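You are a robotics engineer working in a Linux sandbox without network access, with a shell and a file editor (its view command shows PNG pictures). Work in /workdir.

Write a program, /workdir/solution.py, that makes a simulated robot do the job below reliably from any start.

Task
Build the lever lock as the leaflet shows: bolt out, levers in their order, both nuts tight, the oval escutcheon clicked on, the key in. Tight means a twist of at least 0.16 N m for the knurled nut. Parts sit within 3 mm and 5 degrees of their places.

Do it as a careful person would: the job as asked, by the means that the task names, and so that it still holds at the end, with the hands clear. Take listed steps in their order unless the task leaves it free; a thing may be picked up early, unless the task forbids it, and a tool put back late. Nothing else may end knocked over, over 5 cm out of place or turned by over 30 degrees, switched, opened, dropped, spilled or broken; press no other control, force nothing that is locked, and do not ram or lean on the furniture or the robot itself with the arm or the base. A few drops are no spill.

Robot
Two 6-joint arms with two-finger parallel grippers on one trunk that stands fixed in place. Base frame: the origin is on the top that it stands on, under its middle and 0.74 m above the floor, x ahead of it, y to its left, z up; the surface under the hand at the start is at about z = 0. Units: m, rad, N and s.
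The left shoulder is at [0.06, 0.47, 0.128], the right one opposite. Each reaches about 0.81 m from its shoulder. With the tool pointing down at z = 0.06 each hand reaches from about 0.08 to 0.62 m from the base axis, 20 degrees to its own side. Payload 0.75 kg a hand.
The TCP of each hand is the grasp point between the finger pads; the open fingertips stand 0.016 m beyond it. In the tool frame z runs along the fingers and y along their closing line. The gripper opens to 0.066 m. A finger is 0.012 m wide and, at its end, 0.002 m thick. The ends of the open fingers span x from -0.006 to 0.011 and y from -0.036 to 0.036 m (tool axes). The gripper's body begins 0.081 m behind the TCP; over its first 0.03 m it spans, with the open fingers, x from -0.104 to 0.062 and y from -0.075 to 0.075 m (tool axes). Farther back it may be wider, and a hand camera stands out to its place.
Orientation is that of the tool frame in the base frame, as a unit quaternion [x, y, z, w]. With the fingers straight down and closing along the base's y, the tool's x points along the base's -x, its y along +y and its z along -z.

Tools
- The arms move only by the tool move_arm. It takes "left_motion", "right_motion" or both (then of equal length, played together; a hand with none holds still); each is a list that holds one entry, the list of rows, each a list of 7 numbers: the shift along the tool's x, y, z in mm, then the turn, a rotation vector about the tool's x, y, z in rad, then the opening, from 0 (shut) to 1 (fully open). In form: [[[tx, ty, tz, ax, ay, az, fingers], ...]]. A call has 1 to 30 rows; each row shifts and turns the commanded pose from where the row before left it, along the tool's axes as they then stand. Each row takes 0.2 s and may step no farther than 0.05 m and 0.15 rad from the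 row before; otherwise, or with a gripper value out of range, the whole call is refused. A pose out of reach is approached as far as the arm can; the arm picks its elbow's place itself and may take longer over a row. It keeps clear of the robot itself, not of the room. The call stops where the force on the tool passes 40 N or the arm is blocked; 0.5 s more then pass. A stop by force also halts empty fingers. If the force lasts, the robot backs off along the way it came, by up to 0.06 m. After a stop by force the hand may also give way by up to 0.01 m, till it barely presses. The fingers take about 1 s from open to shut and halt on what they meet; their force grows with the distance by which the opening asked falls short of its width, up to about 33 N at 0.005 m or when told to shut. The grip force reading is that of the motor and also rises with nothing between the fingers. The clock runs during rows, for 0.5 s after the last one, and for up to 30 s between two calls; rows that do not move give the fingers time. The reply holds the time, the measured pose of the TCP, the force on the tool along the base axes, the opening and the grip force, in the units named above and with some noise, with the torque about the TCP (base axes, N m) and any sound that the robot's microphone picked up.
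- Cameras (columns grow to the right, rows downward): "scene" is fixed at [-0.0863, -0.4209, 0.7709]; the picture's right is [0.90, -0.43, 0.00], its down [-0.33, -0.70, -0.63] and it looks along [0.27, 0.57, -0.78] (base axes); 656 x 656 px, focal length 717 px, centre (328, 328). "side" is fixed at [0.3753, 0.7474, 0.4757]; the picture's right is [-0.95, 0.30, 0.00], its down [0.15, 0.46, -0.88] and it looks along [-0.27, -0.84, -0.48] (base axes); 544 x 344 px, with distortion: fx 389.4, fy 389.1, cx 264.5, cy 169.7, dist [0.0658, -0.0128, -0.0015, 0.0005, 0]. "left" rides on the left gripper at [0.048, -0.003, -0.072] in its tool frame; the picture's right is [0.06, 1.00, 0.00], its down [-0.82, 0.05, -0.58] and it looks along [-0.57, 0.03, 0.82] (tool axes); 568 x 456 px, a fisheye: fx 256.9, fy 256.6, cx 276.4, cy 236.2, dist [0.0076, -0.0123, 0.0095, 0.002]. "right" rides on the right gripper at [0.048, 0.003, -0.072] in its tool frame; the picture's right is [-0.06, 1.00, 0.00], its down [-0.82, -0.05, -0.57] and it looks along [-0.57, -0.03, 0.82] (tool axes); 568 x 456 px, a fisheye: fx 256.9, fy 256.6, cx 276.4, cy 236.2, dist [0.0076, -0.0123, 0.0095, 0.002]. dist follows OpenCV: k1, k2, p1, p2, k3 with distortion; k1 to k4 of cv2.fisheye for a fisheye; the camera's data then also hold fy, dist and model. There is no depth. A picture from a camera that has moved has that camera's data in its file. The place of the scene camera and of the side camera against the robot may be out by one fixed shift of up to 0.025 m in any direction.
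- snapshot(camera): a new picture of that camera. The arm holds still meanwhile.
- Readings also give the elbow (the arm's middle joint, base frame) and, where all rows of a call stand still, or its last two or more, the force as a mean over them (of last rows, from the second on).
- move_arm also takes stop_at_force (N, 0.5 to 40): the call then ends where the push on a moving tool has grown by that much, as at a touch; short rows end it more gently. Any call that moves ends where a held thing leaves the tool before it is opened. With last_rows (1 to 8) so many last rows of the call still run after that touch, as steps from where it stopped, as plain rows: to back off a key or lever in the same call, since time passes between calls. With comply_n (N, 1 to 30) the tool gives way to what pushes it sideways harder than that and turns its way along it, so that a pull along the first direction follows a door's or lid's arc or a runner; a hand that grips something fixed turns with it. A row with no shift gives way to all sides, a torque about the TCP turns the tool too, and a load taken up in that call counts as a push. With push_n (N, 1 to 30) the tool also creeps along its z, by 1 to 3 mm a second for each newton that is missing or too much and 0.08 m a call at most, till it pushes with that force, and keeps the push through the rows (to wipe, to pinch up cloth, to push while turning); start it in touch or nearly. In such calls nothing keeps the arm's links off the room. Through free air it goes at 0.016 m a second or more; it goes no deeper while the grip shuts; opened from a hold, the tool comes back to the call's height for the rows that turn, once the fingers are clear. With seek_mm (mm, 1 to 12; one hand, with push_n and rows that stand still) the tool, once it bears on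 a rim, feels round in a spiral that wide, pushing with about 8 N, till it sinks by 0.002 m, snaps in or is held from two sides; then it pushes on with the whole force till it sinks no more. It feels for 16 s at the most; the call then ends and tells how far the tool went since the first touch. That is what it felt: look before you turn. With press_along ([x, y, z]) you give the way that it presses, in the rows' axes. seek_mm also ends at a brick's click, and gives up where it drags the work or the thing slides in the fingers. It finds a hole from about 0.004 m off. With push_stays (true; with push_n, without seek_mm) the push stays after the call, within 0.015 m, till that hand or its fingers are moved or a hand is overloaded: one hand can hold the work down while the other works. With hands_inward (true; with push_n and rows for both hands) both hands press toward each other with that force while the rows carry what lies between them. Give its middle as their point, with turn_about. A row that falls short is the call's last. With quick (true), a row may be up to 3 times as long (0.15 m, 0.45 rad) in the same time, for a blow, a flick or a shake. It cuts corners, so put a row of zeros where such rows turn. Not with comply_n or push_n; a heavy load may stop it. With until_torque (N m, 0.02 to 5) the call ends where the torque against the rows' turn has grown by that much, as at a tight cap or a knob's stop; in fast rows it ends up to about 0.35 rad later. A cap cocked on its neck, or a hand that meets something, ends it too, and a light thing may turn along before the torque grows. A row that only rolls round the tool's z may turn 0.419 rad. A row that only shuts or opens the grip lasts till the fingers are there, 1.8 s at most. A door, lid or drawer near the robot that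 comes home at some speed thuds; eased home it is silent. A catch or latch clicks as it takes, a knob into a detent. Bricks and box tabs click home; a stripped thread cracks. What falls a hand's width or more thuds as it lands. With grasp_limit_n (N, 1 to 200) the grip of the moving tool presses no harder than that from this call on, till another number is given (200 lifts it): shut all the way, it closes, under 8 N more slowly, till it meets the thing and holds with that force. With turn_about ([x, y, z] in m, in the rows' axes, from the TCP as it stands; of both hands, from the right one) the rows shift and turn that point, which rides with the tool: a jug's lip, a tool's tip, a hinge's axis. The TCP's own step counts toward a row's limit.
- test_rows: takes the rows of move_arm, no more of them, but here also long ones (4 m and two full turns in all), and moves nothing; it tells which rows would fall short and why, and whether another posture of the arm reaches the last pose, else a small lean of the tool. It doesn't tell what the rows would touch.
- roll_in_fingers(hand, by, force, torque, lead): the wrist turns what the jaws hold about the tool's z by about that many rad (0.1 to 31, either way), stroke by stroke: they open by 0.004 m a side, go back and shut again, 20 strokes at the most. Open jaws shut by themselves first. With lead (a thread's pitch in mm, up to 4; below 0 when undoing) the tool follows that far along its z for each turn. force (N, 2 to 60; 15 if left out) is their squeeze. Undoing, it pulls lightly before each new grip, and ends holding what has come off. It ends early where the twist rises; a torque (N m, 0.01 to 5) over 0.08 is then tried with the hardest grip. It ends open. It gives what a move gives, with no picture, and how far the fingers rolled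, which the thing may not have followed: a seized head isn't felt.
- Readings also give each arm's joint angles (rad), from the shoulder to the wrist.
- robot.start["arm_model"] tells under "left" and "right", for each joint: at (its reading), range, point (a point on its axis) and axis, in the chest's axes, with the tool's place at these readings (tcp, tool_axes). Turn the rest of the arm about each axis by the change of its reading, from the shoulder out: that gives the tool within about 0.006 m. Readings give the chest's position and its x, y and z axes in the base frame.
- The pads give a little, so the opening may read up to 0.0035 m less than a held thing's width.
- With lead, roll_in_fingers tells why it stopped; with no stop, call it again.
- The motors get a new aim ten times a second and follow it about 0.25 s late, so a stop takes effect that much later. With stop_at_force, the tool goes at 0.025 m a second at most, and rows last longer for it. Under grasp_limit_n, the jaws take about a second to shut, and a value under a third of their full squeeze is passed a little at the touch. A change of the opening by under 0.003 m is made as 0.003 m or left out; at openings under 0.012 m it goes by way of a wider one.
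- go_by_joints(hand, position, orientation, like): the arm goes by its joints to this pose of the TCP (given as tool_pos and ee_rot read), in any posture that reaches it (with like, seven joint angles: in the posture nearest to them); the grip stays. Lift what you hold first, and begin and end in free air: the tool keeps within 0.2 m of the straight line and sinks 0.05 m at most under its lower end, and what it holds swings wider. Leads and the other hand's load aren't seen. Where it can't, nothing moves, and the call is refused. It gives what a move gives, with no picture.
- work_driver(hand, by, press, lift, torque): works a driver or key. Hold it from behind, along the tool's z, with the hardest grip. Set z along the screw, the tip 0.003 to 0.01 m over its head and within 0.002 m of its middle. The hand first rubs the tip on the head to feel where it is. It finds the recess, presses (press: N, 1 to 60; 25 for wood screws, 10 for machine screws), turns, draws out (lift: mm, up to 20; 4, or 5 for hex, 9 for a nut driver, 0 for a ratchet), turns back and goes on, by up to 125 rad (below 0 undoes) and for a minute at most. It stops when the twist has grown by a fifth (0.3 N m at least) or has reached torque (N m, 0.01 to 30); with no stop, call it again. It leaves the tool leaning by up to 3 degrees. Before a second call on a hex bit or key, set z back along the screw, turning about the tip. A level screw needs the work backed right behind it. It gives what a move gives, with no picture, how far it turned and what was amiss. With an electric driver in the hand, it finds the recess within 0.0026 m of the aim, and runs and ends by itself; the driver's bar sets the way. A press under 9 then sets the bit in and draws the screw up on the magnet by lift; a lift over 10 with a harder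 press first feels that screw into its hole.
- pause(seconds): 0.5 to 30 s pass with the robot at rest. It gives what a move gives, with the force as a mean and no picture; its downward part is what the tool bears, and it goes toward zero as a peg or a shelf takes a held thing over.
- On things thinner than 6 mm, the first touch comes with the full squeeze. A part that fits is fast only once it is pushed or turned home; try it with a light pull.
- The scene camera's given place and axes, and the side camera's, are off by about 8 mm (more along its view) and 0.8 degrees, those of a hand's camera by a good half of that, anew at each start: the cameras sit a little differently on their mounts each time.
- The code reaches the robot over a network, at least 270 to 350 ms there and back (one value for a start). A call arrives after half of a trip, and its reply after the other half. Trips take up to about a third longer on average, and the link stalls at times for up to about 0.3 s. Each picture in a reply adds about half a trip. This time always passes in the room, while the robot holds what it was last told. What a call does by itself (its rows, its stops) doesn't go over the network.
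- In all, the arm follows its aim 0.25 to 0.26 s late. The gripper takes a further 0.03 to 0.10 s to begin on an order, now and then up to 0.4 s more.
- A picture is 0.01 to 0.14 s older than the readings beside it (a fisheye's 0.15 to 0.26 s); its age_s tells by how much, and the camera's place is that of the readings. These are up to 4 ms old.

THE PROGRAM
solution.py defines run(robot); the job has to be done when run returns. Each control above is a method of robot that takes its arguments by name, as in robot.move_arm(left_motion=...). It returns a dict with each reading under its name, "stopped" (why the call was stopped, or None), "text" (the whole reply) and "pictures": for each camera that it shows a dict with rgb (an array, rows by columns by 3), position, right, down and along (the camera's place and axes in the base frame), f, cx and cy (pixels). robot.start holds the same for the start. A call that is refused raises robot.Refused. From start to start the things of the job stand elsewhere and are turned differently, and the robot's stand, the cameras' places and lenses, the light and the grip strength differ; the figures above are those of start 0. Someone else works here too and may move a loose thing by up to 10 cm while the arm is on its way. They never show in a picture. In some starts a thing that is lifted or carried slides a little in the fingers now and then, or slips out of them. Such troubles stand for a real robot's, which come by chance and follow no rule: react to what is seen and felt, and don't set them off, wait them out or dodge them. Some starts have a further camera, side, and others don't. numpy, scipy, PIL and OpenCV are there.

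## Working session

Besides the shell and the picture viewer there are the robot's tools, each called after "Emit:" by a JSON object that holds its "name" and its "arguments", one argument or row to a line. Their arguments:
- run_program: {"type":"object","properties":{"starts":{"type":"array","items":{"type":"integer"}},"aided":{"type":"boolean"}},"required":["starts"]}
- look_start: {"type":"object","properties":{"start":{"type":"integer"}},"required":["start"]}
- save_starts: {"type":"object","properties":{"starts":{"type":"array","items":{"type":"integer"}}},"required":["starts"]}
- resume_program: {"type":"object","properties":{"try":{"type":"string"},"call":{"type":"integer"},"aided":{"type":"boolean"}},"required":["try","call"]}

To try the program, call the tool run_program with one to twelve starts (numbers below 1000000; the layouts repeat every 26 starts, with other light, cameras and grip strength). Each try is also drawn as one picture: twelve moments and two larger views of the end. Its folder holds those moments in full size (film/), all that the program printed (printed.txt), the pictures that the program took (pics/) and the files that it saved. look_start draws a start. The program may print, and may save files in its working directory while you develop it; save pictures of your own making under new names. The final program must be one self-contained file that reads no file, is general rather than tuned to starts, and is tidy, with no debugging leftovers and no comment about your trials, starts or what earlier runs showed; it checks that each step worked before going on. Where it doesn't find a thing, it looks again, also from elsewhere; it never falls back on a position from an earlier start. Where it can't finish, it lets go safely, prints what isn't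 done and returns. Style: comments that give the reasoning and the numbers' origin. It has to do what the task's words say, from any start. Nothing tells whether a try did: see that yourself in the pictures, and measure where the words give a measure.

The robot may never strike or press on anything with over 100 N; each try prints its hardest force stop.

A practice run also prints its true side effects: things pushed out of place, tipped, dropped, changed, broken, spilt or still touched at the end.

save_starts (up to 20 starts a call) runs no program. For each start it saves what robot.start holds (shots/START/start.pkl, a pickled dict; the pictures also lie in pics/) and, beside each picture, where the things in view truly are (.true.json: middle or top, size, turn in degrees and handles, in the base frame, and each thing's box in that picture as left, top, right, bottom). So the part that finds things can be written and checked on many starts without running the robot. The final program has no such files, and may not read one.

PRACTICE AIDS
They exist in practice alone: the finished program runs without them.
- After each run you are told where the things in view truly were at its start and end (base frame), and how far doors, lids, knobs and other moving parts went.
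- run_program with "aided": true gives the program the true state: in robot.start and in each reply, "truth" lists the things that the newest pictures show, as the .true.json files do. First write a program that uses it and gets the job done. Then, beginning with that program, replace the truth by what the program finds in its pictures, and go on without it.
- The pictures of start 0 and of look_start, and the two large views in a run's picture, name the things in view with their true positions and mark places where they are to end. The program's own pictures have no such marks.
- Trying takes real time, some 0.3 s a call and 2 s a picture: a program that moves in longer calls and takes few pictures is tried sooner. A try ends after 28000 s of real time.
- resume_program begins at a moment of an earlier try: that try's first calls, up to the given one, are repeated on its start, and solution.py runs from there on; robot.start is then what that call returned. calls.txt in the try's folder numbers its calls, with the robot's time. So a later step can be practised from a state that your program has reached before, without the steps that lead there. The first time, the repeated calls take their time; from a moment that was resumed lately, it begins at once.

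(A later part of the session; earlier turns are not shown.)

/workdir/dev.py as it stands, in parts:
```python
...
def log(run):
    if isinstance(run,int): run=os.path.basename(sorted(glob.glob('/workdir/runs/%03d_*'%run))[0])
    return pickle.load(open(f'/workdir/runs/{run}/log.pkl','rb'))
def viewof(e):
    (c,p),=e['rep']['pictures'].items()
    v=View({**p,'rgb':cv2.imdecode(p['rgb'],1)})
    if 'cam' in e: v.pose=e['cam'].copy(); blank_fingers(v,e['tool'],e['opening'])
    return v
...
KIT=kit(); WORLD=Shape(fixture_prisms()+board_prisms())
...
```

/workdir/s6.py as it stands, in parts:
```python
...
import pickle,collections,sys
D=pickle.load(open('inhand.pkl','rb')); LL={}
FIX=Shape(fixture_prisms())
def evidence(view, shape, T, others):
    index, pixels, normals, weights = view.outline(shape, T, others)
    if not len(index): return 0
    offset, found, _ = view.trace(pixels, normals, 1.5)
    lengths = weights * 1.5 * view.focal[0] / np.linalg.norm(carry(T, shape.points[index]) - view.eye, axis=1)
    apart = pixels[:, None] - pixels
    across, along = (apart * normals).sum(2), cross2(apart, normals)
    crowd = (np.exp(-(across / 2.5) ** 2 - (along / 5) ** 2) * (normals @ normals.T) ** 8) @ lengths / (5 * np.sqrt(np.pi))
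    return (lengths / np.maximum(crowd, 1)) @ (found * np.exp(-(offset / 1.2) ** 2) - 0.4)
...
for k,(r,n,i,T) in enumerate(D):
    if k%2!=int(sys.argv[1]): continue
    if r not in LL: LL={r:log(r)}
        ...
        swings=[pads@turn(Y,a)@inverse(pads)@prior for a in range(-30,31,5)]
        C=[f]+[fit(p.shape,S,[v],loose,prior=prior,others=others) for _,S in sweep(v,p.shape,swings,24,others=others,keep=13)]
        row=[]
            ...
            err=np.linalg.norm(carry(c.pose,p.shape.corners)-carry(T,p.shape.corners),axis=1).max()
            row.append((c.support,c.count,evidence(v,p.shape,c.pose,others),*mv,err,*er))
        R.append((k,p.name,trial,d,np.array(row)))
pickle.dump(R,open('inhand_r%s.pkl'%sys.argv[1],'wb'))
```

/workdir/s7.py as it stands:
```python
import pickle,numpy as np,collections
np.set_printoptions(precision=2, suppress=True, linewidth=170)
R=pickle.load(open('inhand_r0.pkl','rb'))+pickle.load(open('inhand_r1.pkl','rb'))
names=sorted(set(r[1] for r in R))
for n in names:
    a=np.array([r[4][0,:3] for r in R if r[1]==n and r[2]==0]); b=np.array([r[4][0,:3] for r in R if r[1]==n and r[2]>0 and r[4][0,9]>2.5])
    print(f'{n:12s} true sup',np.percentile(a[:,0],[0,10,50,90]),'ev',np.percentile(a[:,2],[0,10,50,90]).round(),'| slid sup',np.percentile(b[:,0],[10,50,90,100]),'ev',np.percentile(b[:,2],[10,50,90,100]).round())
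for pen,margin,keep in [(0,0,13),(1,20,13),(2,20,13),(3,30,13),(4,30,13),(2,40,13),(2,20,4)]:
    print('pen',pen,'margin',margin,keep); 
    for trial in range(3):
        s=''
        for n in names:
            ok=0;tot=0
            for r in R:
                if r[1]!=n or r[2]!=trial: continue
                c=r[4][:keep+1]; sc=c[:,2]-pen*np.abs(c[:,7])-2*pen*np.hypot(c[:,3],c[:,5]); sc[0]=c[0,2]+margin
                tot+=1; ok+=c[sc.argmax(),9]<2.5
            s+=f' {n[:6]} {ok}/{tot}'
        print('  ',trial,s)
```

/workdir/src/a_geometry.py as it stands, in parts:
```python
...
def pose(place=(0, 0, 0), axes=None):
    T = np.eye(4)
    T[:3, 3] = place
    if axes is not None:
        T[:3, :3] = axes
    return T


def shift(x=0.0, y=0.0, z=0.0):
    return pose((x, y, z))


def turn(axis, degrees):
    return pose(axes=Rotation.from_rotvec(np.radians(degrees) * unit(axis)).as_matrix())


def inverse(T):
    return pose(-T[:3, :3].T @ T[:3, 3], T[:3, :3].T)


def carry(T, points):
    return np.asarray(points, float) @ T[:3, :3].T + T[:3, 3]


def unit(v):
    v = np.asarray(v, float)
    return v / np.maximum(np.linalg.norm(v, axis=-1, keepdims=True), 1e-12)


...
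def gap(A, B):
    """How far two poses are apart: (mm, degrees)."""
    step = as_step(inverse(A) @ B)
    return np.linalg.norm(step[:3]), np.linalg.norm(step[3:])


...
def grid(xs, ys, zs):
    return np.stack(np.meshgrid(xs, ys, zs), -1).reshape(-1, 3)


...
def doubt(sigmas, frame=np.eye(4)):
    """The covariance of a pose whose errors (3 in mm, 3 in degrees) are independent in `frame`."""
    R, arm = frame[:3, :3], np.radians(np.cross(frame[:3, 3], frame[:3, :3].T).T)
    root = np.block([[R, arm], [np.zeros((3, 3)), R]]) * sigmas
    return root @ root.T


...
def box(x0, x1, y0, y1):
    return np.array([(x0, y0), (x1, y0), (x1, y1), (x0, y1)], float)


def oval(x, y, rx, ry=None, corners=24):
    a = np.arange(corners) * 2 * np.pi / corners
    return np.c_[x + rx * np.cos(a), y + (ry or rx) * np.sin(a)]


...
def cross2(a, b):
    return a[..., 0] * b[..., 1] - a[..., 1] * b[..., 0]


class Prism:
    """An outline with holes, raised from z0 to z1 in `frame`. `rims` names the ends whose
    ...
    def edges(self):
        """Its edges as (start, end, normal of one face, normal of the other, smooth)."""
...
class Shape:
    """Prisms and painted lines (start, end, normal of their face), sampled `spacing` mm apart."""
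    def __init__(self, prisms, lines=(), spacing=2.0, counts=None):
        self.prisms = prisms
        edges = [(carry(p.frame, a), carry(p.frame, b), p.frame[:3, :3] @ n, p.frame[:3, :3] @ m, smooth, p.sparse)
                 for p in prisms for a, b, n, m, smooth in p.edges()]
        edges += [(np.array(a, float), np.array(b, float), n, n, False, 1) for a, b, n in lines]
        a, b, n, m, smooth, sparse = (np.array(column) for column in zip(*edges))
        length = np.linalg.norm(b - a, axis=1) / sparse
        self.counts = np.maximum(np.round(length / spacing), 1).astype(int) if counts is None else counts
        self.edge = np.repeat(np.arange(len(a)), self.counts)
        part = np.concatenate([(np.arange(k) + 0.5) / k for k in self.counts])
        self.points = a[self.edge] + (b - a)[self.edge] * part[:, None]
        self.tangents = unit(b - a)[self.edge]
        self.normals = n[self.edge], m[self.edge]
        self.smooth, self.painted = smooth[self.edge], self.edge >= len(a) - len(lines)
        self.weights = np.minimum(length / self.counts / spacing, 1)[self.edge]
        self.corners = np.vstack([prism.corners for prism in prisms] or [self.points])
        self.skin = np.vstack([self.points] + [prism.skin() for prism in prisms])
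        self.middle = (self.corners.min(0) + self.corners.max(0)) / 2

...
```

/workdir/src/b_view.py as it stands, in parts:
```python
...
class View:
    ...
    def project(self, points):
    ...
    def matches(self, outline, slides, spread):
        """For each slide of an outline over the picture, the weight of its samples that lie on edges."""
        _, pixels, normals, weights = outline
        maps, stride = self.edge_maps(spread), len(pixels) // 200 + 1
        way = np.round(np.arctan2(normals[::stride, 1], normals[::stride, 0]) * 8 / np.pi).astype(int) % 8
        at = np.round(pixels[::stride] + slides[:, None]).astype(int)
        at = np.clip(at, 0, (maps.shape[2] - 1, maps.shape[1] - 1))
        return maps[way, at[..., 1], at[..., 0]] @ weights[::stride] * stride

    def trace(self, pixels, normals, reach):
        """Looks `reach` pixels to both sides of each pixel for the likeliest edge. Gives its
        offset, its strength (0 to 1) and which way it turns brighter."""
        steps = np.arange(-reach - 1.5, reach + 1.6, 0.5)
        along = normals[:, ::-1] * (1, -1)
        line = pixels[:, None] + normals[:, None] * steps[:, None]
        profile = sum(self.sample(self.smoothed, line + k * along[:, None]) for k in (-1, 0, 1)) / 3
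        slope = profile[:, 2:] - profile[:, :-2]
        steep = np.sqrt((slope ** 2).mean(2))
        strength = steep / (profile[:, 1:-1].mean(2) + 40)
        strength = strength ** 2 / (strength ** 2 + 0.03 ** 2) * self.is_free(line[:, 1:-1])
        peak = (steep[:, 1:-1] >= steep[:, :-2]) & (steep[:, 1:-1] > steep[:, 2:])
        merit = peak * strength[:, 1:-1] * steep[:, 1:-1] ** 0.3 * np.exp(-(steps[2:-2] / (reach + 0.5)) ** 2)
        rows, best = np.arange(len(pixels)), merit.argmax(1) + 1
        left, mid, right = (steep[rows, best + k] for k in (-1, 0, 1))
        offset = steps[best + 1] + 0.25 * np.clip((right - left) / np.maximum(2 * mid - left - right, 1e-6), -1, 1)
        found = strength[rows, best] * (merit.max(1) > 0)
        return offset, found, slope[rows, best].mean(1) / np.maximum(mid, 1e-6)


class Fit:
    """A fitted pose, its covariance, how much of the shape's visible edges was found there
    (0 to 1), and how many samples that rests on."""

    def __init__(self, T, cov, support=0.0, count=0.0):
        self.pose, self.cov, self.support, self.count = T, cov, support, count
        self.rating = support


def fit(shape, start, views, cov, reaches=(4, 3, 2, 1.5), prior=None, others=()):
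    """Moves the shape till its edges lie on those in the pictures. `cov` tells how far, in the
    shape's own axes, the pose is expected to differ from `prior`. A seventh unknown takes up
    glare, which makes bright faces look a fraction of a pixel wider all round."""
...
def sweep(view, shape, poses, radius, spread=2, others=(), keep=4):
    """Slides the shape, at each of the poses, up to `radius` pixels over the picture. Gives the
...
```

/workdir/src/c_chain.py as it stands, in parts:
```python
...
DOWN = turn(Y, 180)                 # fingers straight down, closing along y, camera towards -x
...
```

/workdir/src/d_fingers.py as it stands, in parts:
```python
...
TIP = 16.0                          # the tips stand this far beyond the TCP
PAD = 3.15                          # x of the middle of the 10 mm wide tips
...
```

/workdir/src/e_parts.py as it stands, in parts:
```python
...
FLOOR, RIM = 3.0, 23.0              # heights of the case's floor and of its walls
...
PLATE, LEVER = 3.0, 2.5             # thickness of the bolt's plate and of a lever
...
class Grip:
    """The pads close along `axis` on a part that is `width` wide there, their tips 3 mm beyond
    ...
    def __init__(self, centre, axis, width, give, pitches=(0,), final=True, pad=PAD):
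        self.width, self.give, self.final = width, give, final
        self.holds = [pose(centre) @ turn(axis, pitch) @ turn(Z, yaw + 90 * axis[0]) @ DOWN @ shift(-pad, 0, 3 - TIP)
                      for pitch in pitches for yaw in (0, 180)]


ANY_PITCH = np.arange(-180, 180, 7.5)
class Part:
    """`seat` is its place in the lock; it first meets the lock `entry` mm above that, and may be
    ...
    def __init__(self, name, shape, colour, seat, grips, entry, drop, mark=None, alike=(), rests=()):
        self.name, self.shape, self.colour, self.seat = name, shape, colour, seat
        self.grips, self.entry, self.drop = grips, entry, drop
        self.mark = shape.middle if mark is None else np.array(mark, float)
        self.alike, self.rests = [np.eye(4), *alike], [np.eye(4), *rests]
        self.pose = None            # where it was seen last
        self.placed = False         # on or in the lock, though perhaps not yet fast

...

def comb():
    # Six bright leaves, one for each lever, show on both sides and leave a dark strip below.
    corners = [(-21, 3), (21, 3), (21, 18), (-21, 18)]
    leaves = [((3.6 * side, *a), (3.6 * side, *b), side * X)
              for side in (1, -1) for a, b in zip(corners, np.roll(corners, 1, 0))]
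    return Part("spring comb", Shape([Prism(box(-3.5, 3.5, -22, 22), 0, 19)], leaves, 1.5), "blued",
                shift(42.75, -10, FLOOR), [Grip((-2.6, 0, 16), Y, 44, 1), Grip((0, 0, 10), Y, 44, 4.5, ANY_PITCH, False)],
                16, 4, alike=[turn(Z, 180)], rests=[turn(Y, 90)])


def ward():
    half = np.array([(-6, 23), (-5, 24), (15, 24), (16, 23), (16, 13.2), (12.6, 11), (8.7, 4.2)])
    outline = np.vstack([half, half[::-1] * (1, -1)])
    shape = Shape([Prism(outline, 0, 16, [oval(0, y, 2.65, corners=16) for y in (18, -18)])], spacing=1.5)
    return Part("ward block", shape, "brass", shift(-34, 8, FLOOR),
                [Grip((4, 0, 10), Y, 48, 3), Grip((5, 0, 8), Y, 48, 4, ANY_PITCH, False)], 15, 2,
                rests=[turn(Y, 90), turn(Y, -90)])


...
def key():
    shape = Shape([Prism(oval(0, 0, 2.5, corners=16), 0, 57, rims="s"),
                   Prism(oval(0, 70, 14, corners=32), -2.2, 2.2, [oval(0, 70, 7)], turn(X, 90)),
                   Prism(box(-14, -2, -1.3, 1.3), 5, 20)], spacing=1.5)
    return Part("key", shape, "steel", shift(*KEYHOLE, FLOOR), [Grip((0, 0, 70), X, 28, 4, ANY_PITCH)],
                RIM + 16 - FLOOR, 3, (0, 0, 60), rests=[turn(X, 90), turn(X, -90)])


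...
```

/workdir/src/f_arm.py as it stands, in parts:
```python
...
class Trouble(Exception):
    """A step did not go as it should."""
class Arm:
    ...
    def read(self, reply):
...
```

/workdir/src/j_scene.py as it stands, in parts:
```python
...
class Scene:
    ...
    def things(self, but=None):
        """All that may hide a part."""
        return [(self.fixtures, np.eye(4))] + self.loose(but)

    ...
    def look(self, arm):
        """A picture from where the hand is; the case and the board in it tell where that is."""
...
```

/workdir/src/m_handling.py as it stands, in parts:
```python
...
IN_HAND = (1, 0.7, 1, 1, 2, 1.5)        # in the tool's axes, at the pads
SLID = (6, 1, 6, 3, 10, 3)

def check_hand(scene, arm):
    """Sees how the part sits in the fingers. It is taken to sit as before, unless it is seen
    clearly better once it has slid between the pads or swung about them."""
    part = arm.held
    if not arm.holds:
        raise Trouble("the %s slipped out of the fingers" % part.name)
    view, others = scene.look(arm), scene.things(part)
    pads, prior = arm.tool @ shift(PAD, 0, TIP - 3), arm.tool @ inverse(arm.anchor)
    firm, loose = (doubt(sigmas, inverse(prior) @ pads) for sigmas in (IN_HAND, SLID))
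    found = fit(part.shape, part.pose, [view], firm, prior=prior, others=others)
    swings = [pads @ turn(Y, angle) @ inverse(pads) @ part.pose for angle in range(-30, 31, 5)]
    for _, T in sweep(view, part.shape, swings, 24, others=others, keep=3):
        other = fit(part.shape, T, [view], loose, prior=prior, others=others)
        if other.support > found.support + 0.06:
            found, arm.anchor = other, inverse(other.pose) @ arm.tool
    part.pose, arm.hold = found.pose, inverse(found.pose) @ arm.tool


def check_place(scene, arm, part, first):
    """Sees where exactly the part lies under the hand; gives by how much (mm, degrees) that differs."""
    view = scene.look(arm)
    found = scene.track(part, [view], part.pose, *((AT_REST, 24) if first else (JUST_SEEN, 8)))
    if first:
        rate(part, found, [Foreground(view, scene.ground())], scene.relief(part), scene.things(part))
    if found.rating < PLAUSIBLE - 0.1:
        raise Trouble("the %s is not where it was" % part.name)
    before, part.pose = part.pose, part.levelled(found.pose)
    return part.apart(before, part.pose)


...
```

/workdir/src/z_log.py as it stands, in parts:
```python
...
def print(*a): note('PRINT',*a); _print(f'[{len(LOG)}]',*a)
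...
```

View /workdir/v/a.png

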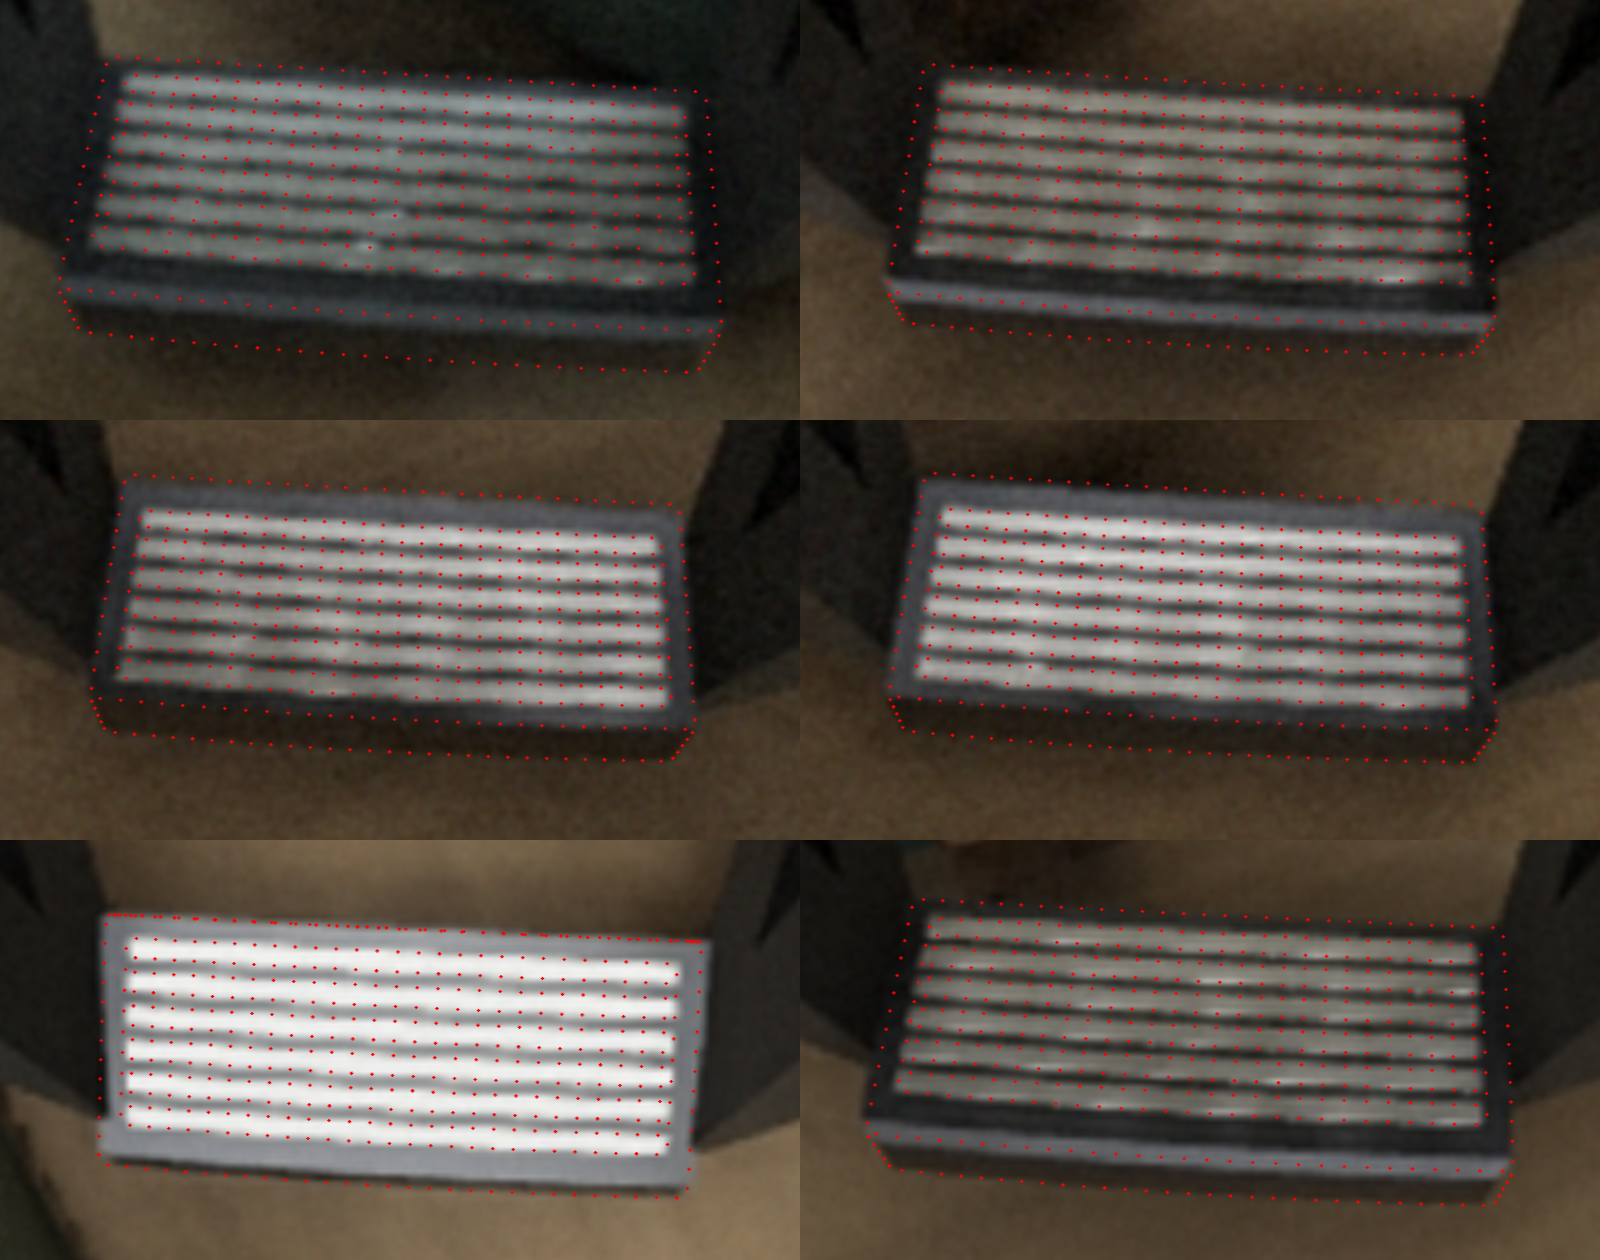

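```bash
cd /workdir && python3 - <<'E'
import re
s=open('src/e_parts.py').read()
a=s.index('def comb():'); b=s.index('def ward():')
s=s[:a]+'''def comb():
    # Six bright leaves, one for each lever, show on both sides and leave a dark strip below.
    # From afar they run together, and only their common outline is seen.
    body, corners = [Prism(box(-3.6, 3.6, -22, 22), 0, 19)], box(-20.3, 20.3, 3.1, 17.4)
    gaps = [((-20.3, z), (20.3, z)) for leaf in range(5) for z in np.array([4.7, 5.75]) + leaf * LEVER]
    outline, stripes = ([((3.85 * side, *a), (3.85 * side, *b), side * X) for side in (1, -1) for a, b in lines]
                        for lines in (list(zip(corners, np.roll(corners, 1, 0))), gaps))
    part = Part("spring comb", Shape(body, outline, 1.5), "blued", shift(42.75, -10, FLOOR),
                [Grip((-2.6, 0, 16), Y, 44, 1), Grip((0, 0, 10), Y, 44, 4.5, ANY_PITCH, False),
                 Grip((0, 0, 10), X, 7.7, 4, final=False), Grip((0, 0, 9.5), Z, 19, 2, (0, 180), False)],
                16, 4, alike=[turn(Z, 180)], rests=[turn(Y, 90)])
    part.close_up = Shape(body, outline + stripes, 1.5)
    return part


'''+s[b:]
s=s.replace('''        self.pose = None            # where it was seen last
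''','''        self.close_up = shape       # its shape with all that shows while it is in the hand
        self.pose = None            # where it was seen last
''')
s=s.replace('''        self.holds = [pose(centre) @ turn(axis, pitch) @ turn(Z, yaw + 90 * axis[0]) @ DOWN @ shift(-pad, 0, 3 - TIP)
                      for pitch in pitches for yaw in (0, 180)]''','''        across = turn(Z, 90 * axis[0]) @ turn(X, 90 * axis[2]) @ turn(Y, 90 * axis[2])
        self.holds = [pose(centre) @ turn(axis, pitch) @ across @ turn(Z, yaw) @ DOWN @ shift(-pad, 0, 3 - TIP)
                      for pitch in pitches for yaw in (0, 180)]''')
a=s.index('    shape = Shape([Prism(oval(0, 0, 2.5, corners=16), 0, 57'); b=s.index('    return Part("key"')
s=s[:a]+'''    shape = Shape([Prism(oval(0, 0, 2.65, corners=16), 0, 57, rims="bs"),
                   Prism(oval(0, 70, 14, corners=32), -1.9, 1.9, [oval(0, 70, 8.25)], turn(X, 90)),
                   Prism(box(-13.2, -2, -1.2, 1.2), 5.5, 17)], spacing=1.5)
'''+s[b:]
open('src/e_parts.py','w').write(s)
s=open('src/a_geometry.py').read()
s=s.replace('''        self.prisms = prisms
''','''        self.prisms, self.spacing = prisms, spacing
''')
open('src/a_geometry.py','w').write(s)
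s=open('src/b_view.py').read()
s=s.replace('''class Fit:
''','''class Fit:
''')
s=s.replace('''        return offset, found, slope[rows, best].mean(1) / np.maximum(mid, 1e-6)
''','''        return offset, found, slope[rows, best].mean(1) / np.maximum(mid, 1e-6)

    def evidence(self, shape, T, others):
        """How many pixels more of the shape's edges are found than chance, which finds 0.4 of
        them, would give. Edges that fall together in the picture count once."""
        index, pixels, normals, weights = self.outline(shape, T, others)
        if not len(index):
            return 0.0
        offset, found, _ = self.trace(pixels, normals, 1.5)
        lengths = weights * shape.spacing * self.focal[0] / np.linalg.norm(carry(T, shape.points[index]) - self.eye, axis=1)
        apart = pixels[:, None] - pixels
        near = np.exp(-((apart * normals).sum(2) / 2.5) ** 2 - (cross2(apart, normals) / 5) ** 2) * (normals @ normals.T) ** 8
        crowd = near @ lengths / (5 * np.sqrt(np.pi))
        return (lengths / np.maximum(crowd, 1)) @ (found * np.exp(-(offset / 1.2) ** 2) - 0.4)
''')
open('src/b_view.py','w').write(s)
E
cat > s5b.py <<'E'
from dev import *
import pickle
D=pickle.load(open('inhand.pkl','rb')); LL={}; O=[]
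for r,n,i,T in D:
    if r not in LL: LL={r:log(r)}
    v=viewof(LL[r][n]); p=KIT[i]
    if i==13:
        if T[2,3]<38 and abs(T[1,3])<50: continue
        m=shift(z=70); T=max((fit(p.shape,T@m@turn(X,a)@inverse(m),[v],doubt((1,1,1,4,2,2),m),prior=T) for a in (-6,-3,0,3,6)),key=lambda f:f.support).pose
    if i==0:
        if abs(unit(carry(inverse(T),v.eye)-(0,0,10))[0])>0.7:
            T=max((fit(p.close_up,T@shift(z=z),[v],doubt((1,1,1.5,1,3,1.5),shift(z=10)),prior=T,reaches=(2,1.5,1.5)) for z in (-1.2,0,1.2)),key=lambda f:f.support).pose
        else: T=fit(p.shape,T,[v],doubt((1,1,1,1,2,1.5),shift(z=16))).pose
    O.append((r,n,i,T))
pickle.dump(O,open('inhand2.pkl','wb'))
E
python3 s5b.py
python3 - <<'E'
s=open('/workdir/s6.py').read()
a=s.index('def evidence'); b=s.index('rng=')
s=s[:a]+s[b:]
s=s.replace('inhand.pkl','inhand2.pkl').replace("evidence(v,p.shape,c.pose,others)","v.evidence(p.close_up,c.pose,others)").replace("sweep(v,p.shape","sweep(v,p.close_up")
s=s.replace("if k%2!=int(sys.argv[1]): continue","if k%2!=int(sys.argv[1]) or i not in (0,13): continue")
s=s.replace("fit(p.shape,S,[v],loose,prior=prior,others=others)","fit(p.close_up,S,[v],loose,(3,2,1.5),prior=prior,others=others)")
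s=s.replace("row.append((c.support","row.append((c.support").replace("R.append((k,p.name,trial","R.append((k,p.name+('' if i or abs(unit(carry(inverse(T),v.eye)-(0,0,10))[0])<0.7 else ' face'),trial")
open('/workdir/s6.py','w').write(s)
E
time (OMP_NUM_THREADS=1 python3 s6.py 0 & OMP_NUM_THREADS=1 python3 s6.py 1; wait); sed -i 's/{n\[:6\]}/{n}/' s7.py; python3 s7.py
```

```text
key          true sup [0.46 0.54 0.61 0.69] ev [ 34.  81. 111. 154.] | slid sup [0.22 0.33 0.47 0.7 ] ev [-103.  -50.   18.  138.]
spring comb  true sup [0.57 0.59 0.7  0.78] ev [  5.  72. 119. 198.] | slid sup [0.28 0.42 0.63 0.81] ev [-104.  -23.   63.  205.]
spring comb face true sup [0.53 0.59 0.85 0.93] ev [297. 460. 602. 666.] | slid sup [0.42 0.55 0.72 0.89] ev [ -7. 137. 351. 531.]
pen 0 margin 0 13
   0  key 25/27 spring comb 18/29 spring comb face 34/37
   1  key 20/27 spring comb 12/29 spring comb face 32/37
   2  key 21/27 spring comb 7/29 spring comb face 33/37
pen 1 margin 20 13
   0  key 27/27 spring comb 23/29 spring comb face 34/37
   1  key 21/27 spring comb 11/29 spring comb face 32/37
   2  key 21/27 spring comb 9/29 spring comb face 33/37
pen 2 margin 20 13
   0  key 27/27 spring comb 25/29 spring comb face 35/37
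   1  key 20/27 spring comb 12/29 spring comb face 32/37
   2  key 21/27 spring comb 10/29 spring comb face 33/37
pen 3 margin 30 13
   0  key 27/27 spring comb 29/29 spring comb face 36/37
   1  key 19/27 spring comb 13/29 spring comb face 32/37
   2  key 19/27 spring comb 9/29 spring comb face 33/37
pen 4 margin 30 13
   0  key 27/27 spring comb 29/29 spring comb face 36/37
   1  key 19/27 spring comb 12/29 spring comb face 32/37
   2  key 17/27 spring comb 10/29 spring comb face 31/37
pen 2 margin 40 13
   0  key 27/27 spring comb 28/29 spring comb face 35/37
   1  key 19/27 spring comb 12/29 spring comb face 32/37
   2  key 20/27 spring comb 11/29 spring comb face 33/37
pen 2 margin 20 4
   0  key 27/27 spring comb 27/29 spring comb face 36/37
   1  key 20/27 spring comb 4/29 spring comb face 18/37
   2  key 21/27 spring comb 8/29 spring comb face 18/37
real	1m12.947s
user	2m23.568s
sys	0m0.427s
```

```bash
cd /workdir && cat > s12.py <<'E'
import pickle,numpy as np,sys
np.set_printoptions(precision=1, suppress=True, linewidth=170)
R=pickle.load(open('inhand_r0.pkl','rb'))+pickle.load(open('inhand_r1.pkl','rb'))
T0={r[0]:r[4][0] for r in R if r[2]==0}
for r in R:
    if r[1]!=sys.argv[1] or r[2]!=1: continue
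    c=r[4]; sc=c[:,2]-2*np.abs(c[:,7])-4*np.hypot(c[:,3],c[:,5]); sc[0]=c[0,2]+40; b=c[sc.argmax()]; t=c[c[:,9].argmin()]
    if b[9]>2.5: print(r[0],'d',r[3][[0,2,4]],'true ev',T0[r[0]][2].round(),'firm',c[0,2].round(),'best',sc.argmax(),b[2].round(),'err',b[[10,12,14]],'nearest',t[2].round(),t[[10,12,14]])
E
python3 s12.py "spring comb"; python3 s12.py key
```

```text
0 d [ 0.3 -4.8  0. ] true ev 106.0 firm -8.0 best 3 116.0 err [ 2.3 -5.3 -1.8] nearest 101.0 [ 0.3 -0.2  7.5]
2 d [ 3.3 -2.7 -0. ] true ev 78.0 firm 18.0 best 0 18.0 err [ 3.1 -2.5 -2.9] nearest 18.0 [ 3.1 -2.5 -2.9]
4 d [-5.8 -5.8 -0. ] true ev 120.0 firm -101.0 best 2 121.0 err [ 1.8 -1.6 10.2] nearest -31.0 [ 2.6 -2.1  0.8]
6 d [ 1.  -4.1 -0. ] true ev 118.0 firm 39.0 best 0 39.0 err [ 1.4 -3.6 -0.4] nearest 101.0 [ 0.9 -3.1 -9.4]
128 d [ 2.  -3.5  0. ] true ev 5.0 firm -48.0 best 3 93.0 err [ 1.6 -2.7  5.6] nearest -48.0 [ 1.3 -2.2  1.8]
148 d [-0.5 -2.8  0. ] true ev 125.0 firm 25.0 best 8 126.0 err [ 1.2 -2.9 -1.5] nearest 104.0 [-0.4  0.7  5.1]
156 d [ 2.  -3.8  0. ] true ev 63.0 firm 58.0 best 0 58.0 err [ 1.9 -3.6  1.4] nearest 121.0 [0.9 0.9 8.8]
164 d [ 2.5 -3.7 -0. ] true ev 231.0 firm 205.0 best 0 205.0 err [ 1.7 -3.4  2.3] nearest 138.0 [ 0.6 -1.2 -8.6]
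176 d [-2.7 -4.2 -0. ] true ev 137.0 firm -75.0 best 8 151.0 err [ 2.9 -6.9  2.5] nearest 139.0 [ 0.1 -0.4 -0.5]
178 d [-3.5 -2.3  0. ] true ev 138.0 firm -108.0 best 7 91.0 err [-1.1  1.6 -2.9] nearest 35.0 [-0.1 -1.3  2.3]
1 d [ 0.3 -4.8  0. ] true ev 81.0 firm 7.0 best 9 115.0 err [ 1.5 -1.4 12.4] nearest 97.0 [0.5 0.  8.9]
3 d [ 3.3 -2.7 -0. ] true ev 113.0 firm 17.0 best 10 94.0 err [ 2.3 -2.9 10.1] nearest 17.0 [ 3.3 -2.6 -1.3]
129 d [ 2.  -3.5  0. ] true ev 53.0 firm 7.0 best 3 130.0 err [ 1.9 -4.5  3.8] nearest 7.0 [ 1.3 -2.6  1.5]
153 d [ 2.7 -6.  -0. ] true ev 119.0 firm 90.0 best 0 90.0 err [ 2.9 -5.9 -3.4] nearest 15.0 [  2.9  -0.1 -10.4]
157 d [ 2.  -3.8  0. ] true ev 130.0 firm 161.0 best 0 161.0 err [ 2.1 -3.4  0.4] nearest 183.0 [-0.1  0.6  4.1]
161 d [-0.5 -1.9 -0. ] true ev 198.0 firm 67.0 best 7 184.0 err [ 0.9 -2.6 -2.7] nearest 67.0 [-0.3 -1.5  1. ]
167 d [ 3.  -3.8 -0. ] true ev 131.0 firm 20.0 best 6 184.0 err [ 3.3 -9.3 -4. ] nearest 20.0 [ 2.5 -3.9  3.7]
58 d [ 2.3 -4.3 -0. ] true ev 106.0 firm 28.0 best 0 28.0 err [ 2.2 -3.9 -0.6] nearest 64.0 [ 0.8 -2.3 -0.1]
76 d [ 3.4 -4.5  0. ] true ev 34.0 firm -29.0 best 0 -29.0 err [ 3.2 -4.2 -1.1] nearest 17.0 [ 1.  -1.4 -3.5]
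86 d [ 2.5 -1.7  0. ] true ev 117.0 firm -21.0 best 1 128.0 err [ 1.7 -2.8 -2. ] nearest -21.0 [ 2.4 -1.3 -1.5]
88 d [ 0.1 -3.8  0. ] true ev 83.0 firm -17.0 best 2 94.0 err [ 1.2 -1.8 -1.4] nearest 94.0 [ 1.2 -1.8 -1.4]
59 d [ 1.  -4.1 -0. ] true ev 153.0 firm 89.0 best 0 89.0 err [ 1.2 -3.6 -0.7] nearest 122.0 [-0.5  0.9  1.9]
61 d [ 2.3 -4.3 -0. ] true ev 166.0 firm 138.0 best 0 138.0 err [ 1.4 -3.1 -1.2] nearest 167.0 [ 0.4 -0.9 -0.3]
115 d [ 0.1 -3.8  0. ] true ev 102.0 firm -30.0 best 2 50.0 err [ 1.1 -1.8 -2.9] nearest 50.0 [ 1.1 -1.8 -2.9]
117 d [-3.2 -1.8  0. ] true ev 148.0 firm -111.0 best 2 116.0 err [ 1.2 -1.9 -2.9] nearest 97.0 [-1.   1.5  2.6]
```

```bash
cd /workdir && python3 - <<'E'
s=open('src/b_view.py').read()
s=s.replace('''        """For each slide of an outline over the picture, the weight of its samples that lie on edges."""''','''        """For each slide of an outline over the picture (one for all its samples, or one for
        each), the weight of the samples that lie on edges."""''')
s=s.replace("at = np.round(pixels[::stride] + slides[:, None]).astype(int)","at = np.round(pixels[::stride] + slides.reshape(len(slides), -1, 2)[:, ::stride]).astype(int)")
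open('src/b_view.py','w').write(s)
s=open('src/m_handling.py').read()
a=s.index('def check_hand'); b=s.index('def check_place')
s=s[:a]+'''def slid_poses(view, shape, T, pads, others):
    """For each swing of a held part about the pads, the likeliest slide between them."""
    shifts = grid(np.arange(-7, 7.1, 0.7), [0], np.arange(-5, 9.1, 0.7)) @ pads[:3, :3].T
    for angle in (0, 3, -3, 6, -6, 10, -10, 14, -14, 19, -19, 24, -24, 30, -30):
        swung = pads @ turn(Y, angle) @ inverse(pads) @ T
        outline = index, pixels, _, weights = view.outline(shape, swung, others)
        if len(index):
            slides = view.project(carry(swung, shape.points[index]) + shifts[:, None]) - pixels
            scores = view.matches(outline, slides, 1) / weights.sum() - 0.005 * np.linalg.norm(shifts, axis=1)
            yield pose(shifts[scores.argmax()]) @ swung


def check_hand(scene, arm):
    """Sees how the part sits in the fingers. It is taken to sit as before, unless it is seen
    clearly better once it has slid between the pads or swung about them."""
    part = arm.held
    if not arm.holds:
        raise Trouble("the %s slipped out of the fingers" % part.name)
    view, others = scene.look(arm), scene.things(part)
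    pads, prior = arm.tool @ shift(PAD, 0, TIP - 3), arm.tool @ inverse(arm.anchor)
    firm, loose = (doubt(sigmas, inverse(prior) @ pads) for sigmas in (IN_HAND, SLID))
    part.pose = fit(part.shape, part.pose, [view], firm, prior=prior, others=others).pose
    best = view.evidence(part.close_up, part.pose, others) + 35
    for T in slid_poses(view, part.close_up, prior, pads, others):
        T = fit(part.close_up, T, [view], loose, (2, 1.5), prior, others).pose
        mm, degrees = gap(pads, T @ inverse(prior) @ pads)
        evidence = view.evidence(part.close_up, T, others) - 4 * mm - 2.5 * degrees
        if evidence > best:
            best, part.pose, arm.anchor = evidence, T, inverse(T) @ arm.tool
    arm.hold = inverse(part.pose) @ arm.tool


'''+s[b:]
open('src/m_handling.py','w').write(s)
s=open('s6.py').read()
s=s.replace("C=[f]+[fit(p.close_up,S,[v],loose,(3,2,1.5),prior=prior,others=others) for _,S in sweep(v,p.close_up,swings,24,others=others,keep=13)]","C=[f]+[fit(p.close_up,S,[v],loose,(2,1.5),prior=prior,others=others) for S in slid_poses(v,p.close_up,prior,pads,others)]")
s=s.replace(" or i not in (0,13)","")
open('s6.py','w').write(s)
s=open('s7.py').read()
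s=s[:s.index('for pen,margin')]+'''for pen,mm,margin in [(1,2,20),(2,4,30),(2.5,4,35),(3,2,30),(2,2,40),(1.5,3,45)]:
    print('pen',pen,mm,'margin',margin); 
    for trial in range(3):
        s=''
        for n in names:
            ok=0;tot=0
            for r in R:
                if r[1]!=n or r[2]!=trial: continue
                c=r[4]; sc=c[:,2]-pen*np.abs(c[:,7])-mm*np.hypot(c[:,3],c[:,5]); sc[0]=c[0,2]+margin
                tot+=1; ok+=c[sc.argmax(),9]<2.5
            s+=f' {n[:3]+n[-2:]} {ok}/{tot}'
        print('  ',trial,s)
'''
open('s7.py','w').write(s)
E
time (OMP_NUM_THREADS=1 python3 s6.py 0 & OMP_NUM_THREADS=1 python3 s6.py 1; wait); python3 s7.py | tail -24;python3 s12.py "spring comb"
```

```text
pen 1 2 margin 20
   0  bluer 7/7 bollt 10/10 capap 10/10 escon 22/22 keyey 27/27 nutut 19/19 reder 9/9 sprmb 26/29 sprce 34/37 warck 6/6 whier 5/5
   1  bluer 7/7 bollt 10/10 capap 10/10 escon 22/22 keyey 22/27 nutut 19/19 reder 9/9 sprmb 6/29 sprce 32/37 warck 6/6 whier 5/5
   2  bluer 7/7 bollt 10/10 capap 10/10 escon 21/22 keyey 23/27 nutut 17/19 reder 9/9 sprmb 12/29 sprce 33/37 warck 6/6 whier 5/5
pen 2 4 margin 30
   0  bluer 7/7 bollt 10/10 capap 10/10 escon 22/22 keyey 27/27 nutut 19/19 reder 9/9 sprmb 27/29 sprce 34/37 warck 6/6 whier 5/5
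   1  bluer 7/7 bollt 10/10 capap 10/10 escon 22/22 keyey 21/27 nutut 17/19 reder 9/9 sprmb 5/29 sprce 32/37 warck 6/6 whier 5/5
   2  bluer 7/7 bollt 10/10 capap 10/10 escon 21/22 keyey 22/27 nutut 17/19 reder 9/9 sprmb 14/29 sprce 34/37 warck 6/6 whier 5/5
pen 2.5 4 margin 35
   0  bluer 7/7 bollt 10/10 capap 10/10 escon 22/22 keyey 27/27 nutut 19/19 reder 9/9 sprmb 28/29 sprce 34/37 warck 6/6 whier 5/5
   1  bluer 7/7 bollt 10/10 capap 10/10 escon 22/22 keyey 20/27 nutut 16/19 reder 9/9 sprmb 6/29 sprce 32/37 warck 6/6 whier 5/5
   2  bluer 7/7 bollt 10/10 capap 10/10 escon 21/22 keyey 21/27 nutut 16/19 reder 9/9 sprmb 14/29 sprce 34/37 warck 6/6 whier 5/5
pen 3 2 margin 30
   0  bluer 7/7 bollt 10/10 capap 10/10 escon 22/22 keyey 27/27 nutut 19/19 reder 9/9 sprmb 28/29 sprce 34/37 warck 6/6 whier 5/5
   1  bluer 7/7 bollt 10/10 capap 10/10 escon 22/22 keyey 21/27 nutut 19/19 reder 9/9 sprmb 6/29 sprce 32/37 warck 6/6 whier 5/5
   2  bluer 7/7 bollt 10/10 capap 10/10 escon 21/22 keyey 22/27 nutut 17/19 reder 9/9 sprmb 14/29 sprce 33/37 warck 6/6 whier 5/5
pen 2 2 margin 40
   0  bluer 7/7 bollt 10/10 capap 10/10 escon 22/22 keyey 27/27 nutut 19/19 reder 9/9 sprmb 28/29 sprce 34/37 warck 6/6 whier 5/5
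   1  bluer 7/7 bollt 10/10 capap 10/10 escon 22/22 keyey 20/27 nutut 17/19 reder 9/9 sprmb 5/29 sprce 32/37 warck 6/6 whier 5/5
   2  bluer 7/7 bollt 10/10 capap 10/10 escon 21/22 keyey 22/27 nutut 17/19 reder 9/9 sprmb 14/29 sprce 34/37 warck 6/6 whier 5/5
pen 1.5 3 margin 45
   0  bluer 7/7 bollt 10/10 capap 10/10 escon 22/22 keyey 27/27 nutut 19/19 reder 9/9 sprmb 28/29 sprce 34/37 warck 6/6 whier 5/5
   1  bluer 7/7 bollt 10/10 capap 10/10 escon 22/22 keyey 20/27 nutut 13/19 reder 9/9 sprmb 5/29 sprce 32/37 warck 6/6 whier 5/5
   2  bluer 7/7 bollt 10/10 capap 10/10 escon 21/22 keyey 19/27 nutut 17/19 reder 9/9 sprmb 13/29 sprce 34/37 warck 6/6 whier 5/5
0 d [ 0.3 -4.8  0. ] true ev 106.0 firm -8.0 best 2 124.0 err [ 2.3 -4.8  0.7] nearest 128.0 [-0.8  1.8  5.3]
2 d [ 3.3 -2.7 -0. ] true ev 78.0 firm 18.0 best 10 150.0 err [ 1.9 -2.  15.2] nearest 18.0 [ 3.1 -2.5 -2.9]
4 d [-5.8 -5.8 -0. ] true ev 120.0 firm -101.0 best 2 126.0 err [-0.7  2.3  3.1] nearest 87.0 [ 0.8 -0.4  5.8]
6 d [ 1.  -4.1 -0. ] true ev 118.0 firm 39.0 best 5 107.0 err [ 1.2 -3.5 -8.7] nearest 57.0 [ 0.8 -3.1 -4.2]
128 d [-3.7 -2.2  0. ] true ev 5.0 firm -28.0 best 11 96.0 err [  1.2  -5.3 -13.4] nearest -28.0 [-4.3 -2.1  3.1]
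132 d [-1.5 -5.6  0. ] true ev 198.0 firm 3.0 best 1 149.0 err [-0.3 -3.7  3.5] nearest 40.0 [-0.7 -1.2  5. ]
148 d [-1.4 -2.8  0. ] true ev 125.0 firm -4.0 best 11 116.0 err [ 1.1 -2.7 -1.6] nearest 103.0 [-0.7  1.3  3.7]
156 d [ 2.9 -5.7  0. ] true ev 63.0 firm 39.0 best 0 39.0 err [ 2.8 -5.2  2.1] nearest 45.0 [ 0.3 -0.9 -1.8]
164 d [-0.9 -5.6  0. ] true ev 231.0 firm -34.0 best 3 204.0 err [ 1.1 -3.3 -2.2] nearest 136.0 [-0.3  0.  -6.1]
172 d [ 0.4 -4.  -0. ] true ev 74.0 firm -15.0 best 1 127.0 err [ 2.9 -5.1 -0. ] nearest -6.0 [-0.8  1.7 11.7]
176 d [-1.9 -4.1 -0. ] true ev 137.0 firm -75.0 best 2 153.0 err [ 1.9 -4.4  3. ] nearest 134.0 [ 0.2 -0.6 -0.3]
178 d [ 0.7 -3.7  0. ] true ev 138.0 firm 107.0 best 0 107.0 err [ 1.  -2.5 -0.9] nearest 129.0 [ 0.1 -0.3 -0.4]
1 d [ 0.3 -4.8  0. ] true ev 81.0 firm 7.0 best 8 96.0 err [ 1.2 -0.9 12.3] nearest 12.0 [ 2.3  1.1 -1.4]
3 d [ 3.3 -2.7 -0. ] true ev 113.0 firm 17.0 best 10 101.0 err [ 2.4 -1.7 16.6] nearest 17.0 [ 3.3 -2.6 -1.3]
5 d [-5.8 -5.8 -0. ] true ev 107.0 firm -129.0 best 4 133.0 err [-0.8  2.5  4.1] nearest 115.0 [-0.4  1.5  1.9]
125 d [ 2.  -3.7 -0. ] true ev 170.0 firm 107.0 best 0 107.0 err [ 1.7 -3.5 -0.8] nearest 110.0 [ 1.  -1.2 -2.2]
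129 d [-3.7 -2.2  0. ] true ev 53.0 firm -131.0 best 10 100.0 err [-6.5  3.8 23.2] nearest 48.0 [-0.1  0.2  0. ]
137 d [ 2.3 -1.6  0. ] true ev 123.0 firm 97.0 best 0 97.0 err [ 1.4 -2.4 -2.3] nearest 123.0 [-0.3  0.8  0.3]
153 d [ 1.1 -5.1 -0. ] true ev 119.0 firm 45.0 best 0 45.0 err [ 1.7 -4.5 -3.4] nearest 100.0 [-0.1  0.4  1.8]
155 d [ 2.9 -3.7  0. ] true ev 201.0 firm 165.0 best 0 165.0 err [ 2.2 -3.8 -3.5] nearest 170.0 [0.  0.2 1.6]
157 d [ 2.9 -5.7  0. ] true ev 130.0 firm 151.0 best 0 151.0 err [ 2.9 -5.1 -0.3] nearest 82.0 [ 0.1 -0.7 -2.1]
161 d [ 3.5 -3.5 -0. ] true ev 198.0 firm 36.0 best 3 186.0 err [ 1.  -2.9 -2.3] nearest 158.0 [0.2 0.9 4.6]
167 d [-1.7 -5.2 -0. ] true ev 131.0 firm -12.0 best 7 166.0 err [ 1.1 -4.2 -9.9] nearest -12.0 [-1.6 -4.8  2.4]
173 d [ 0.4 -4.  -0. ] true ev 124.0 firm 6.0 best 13 135.0 err [ 2.8 -5.4 -3.1] nearest 99.0 [-0.  -0.   0.8]
real	2m30.005s
user	4m50.046s
sys	0m0.471s
```

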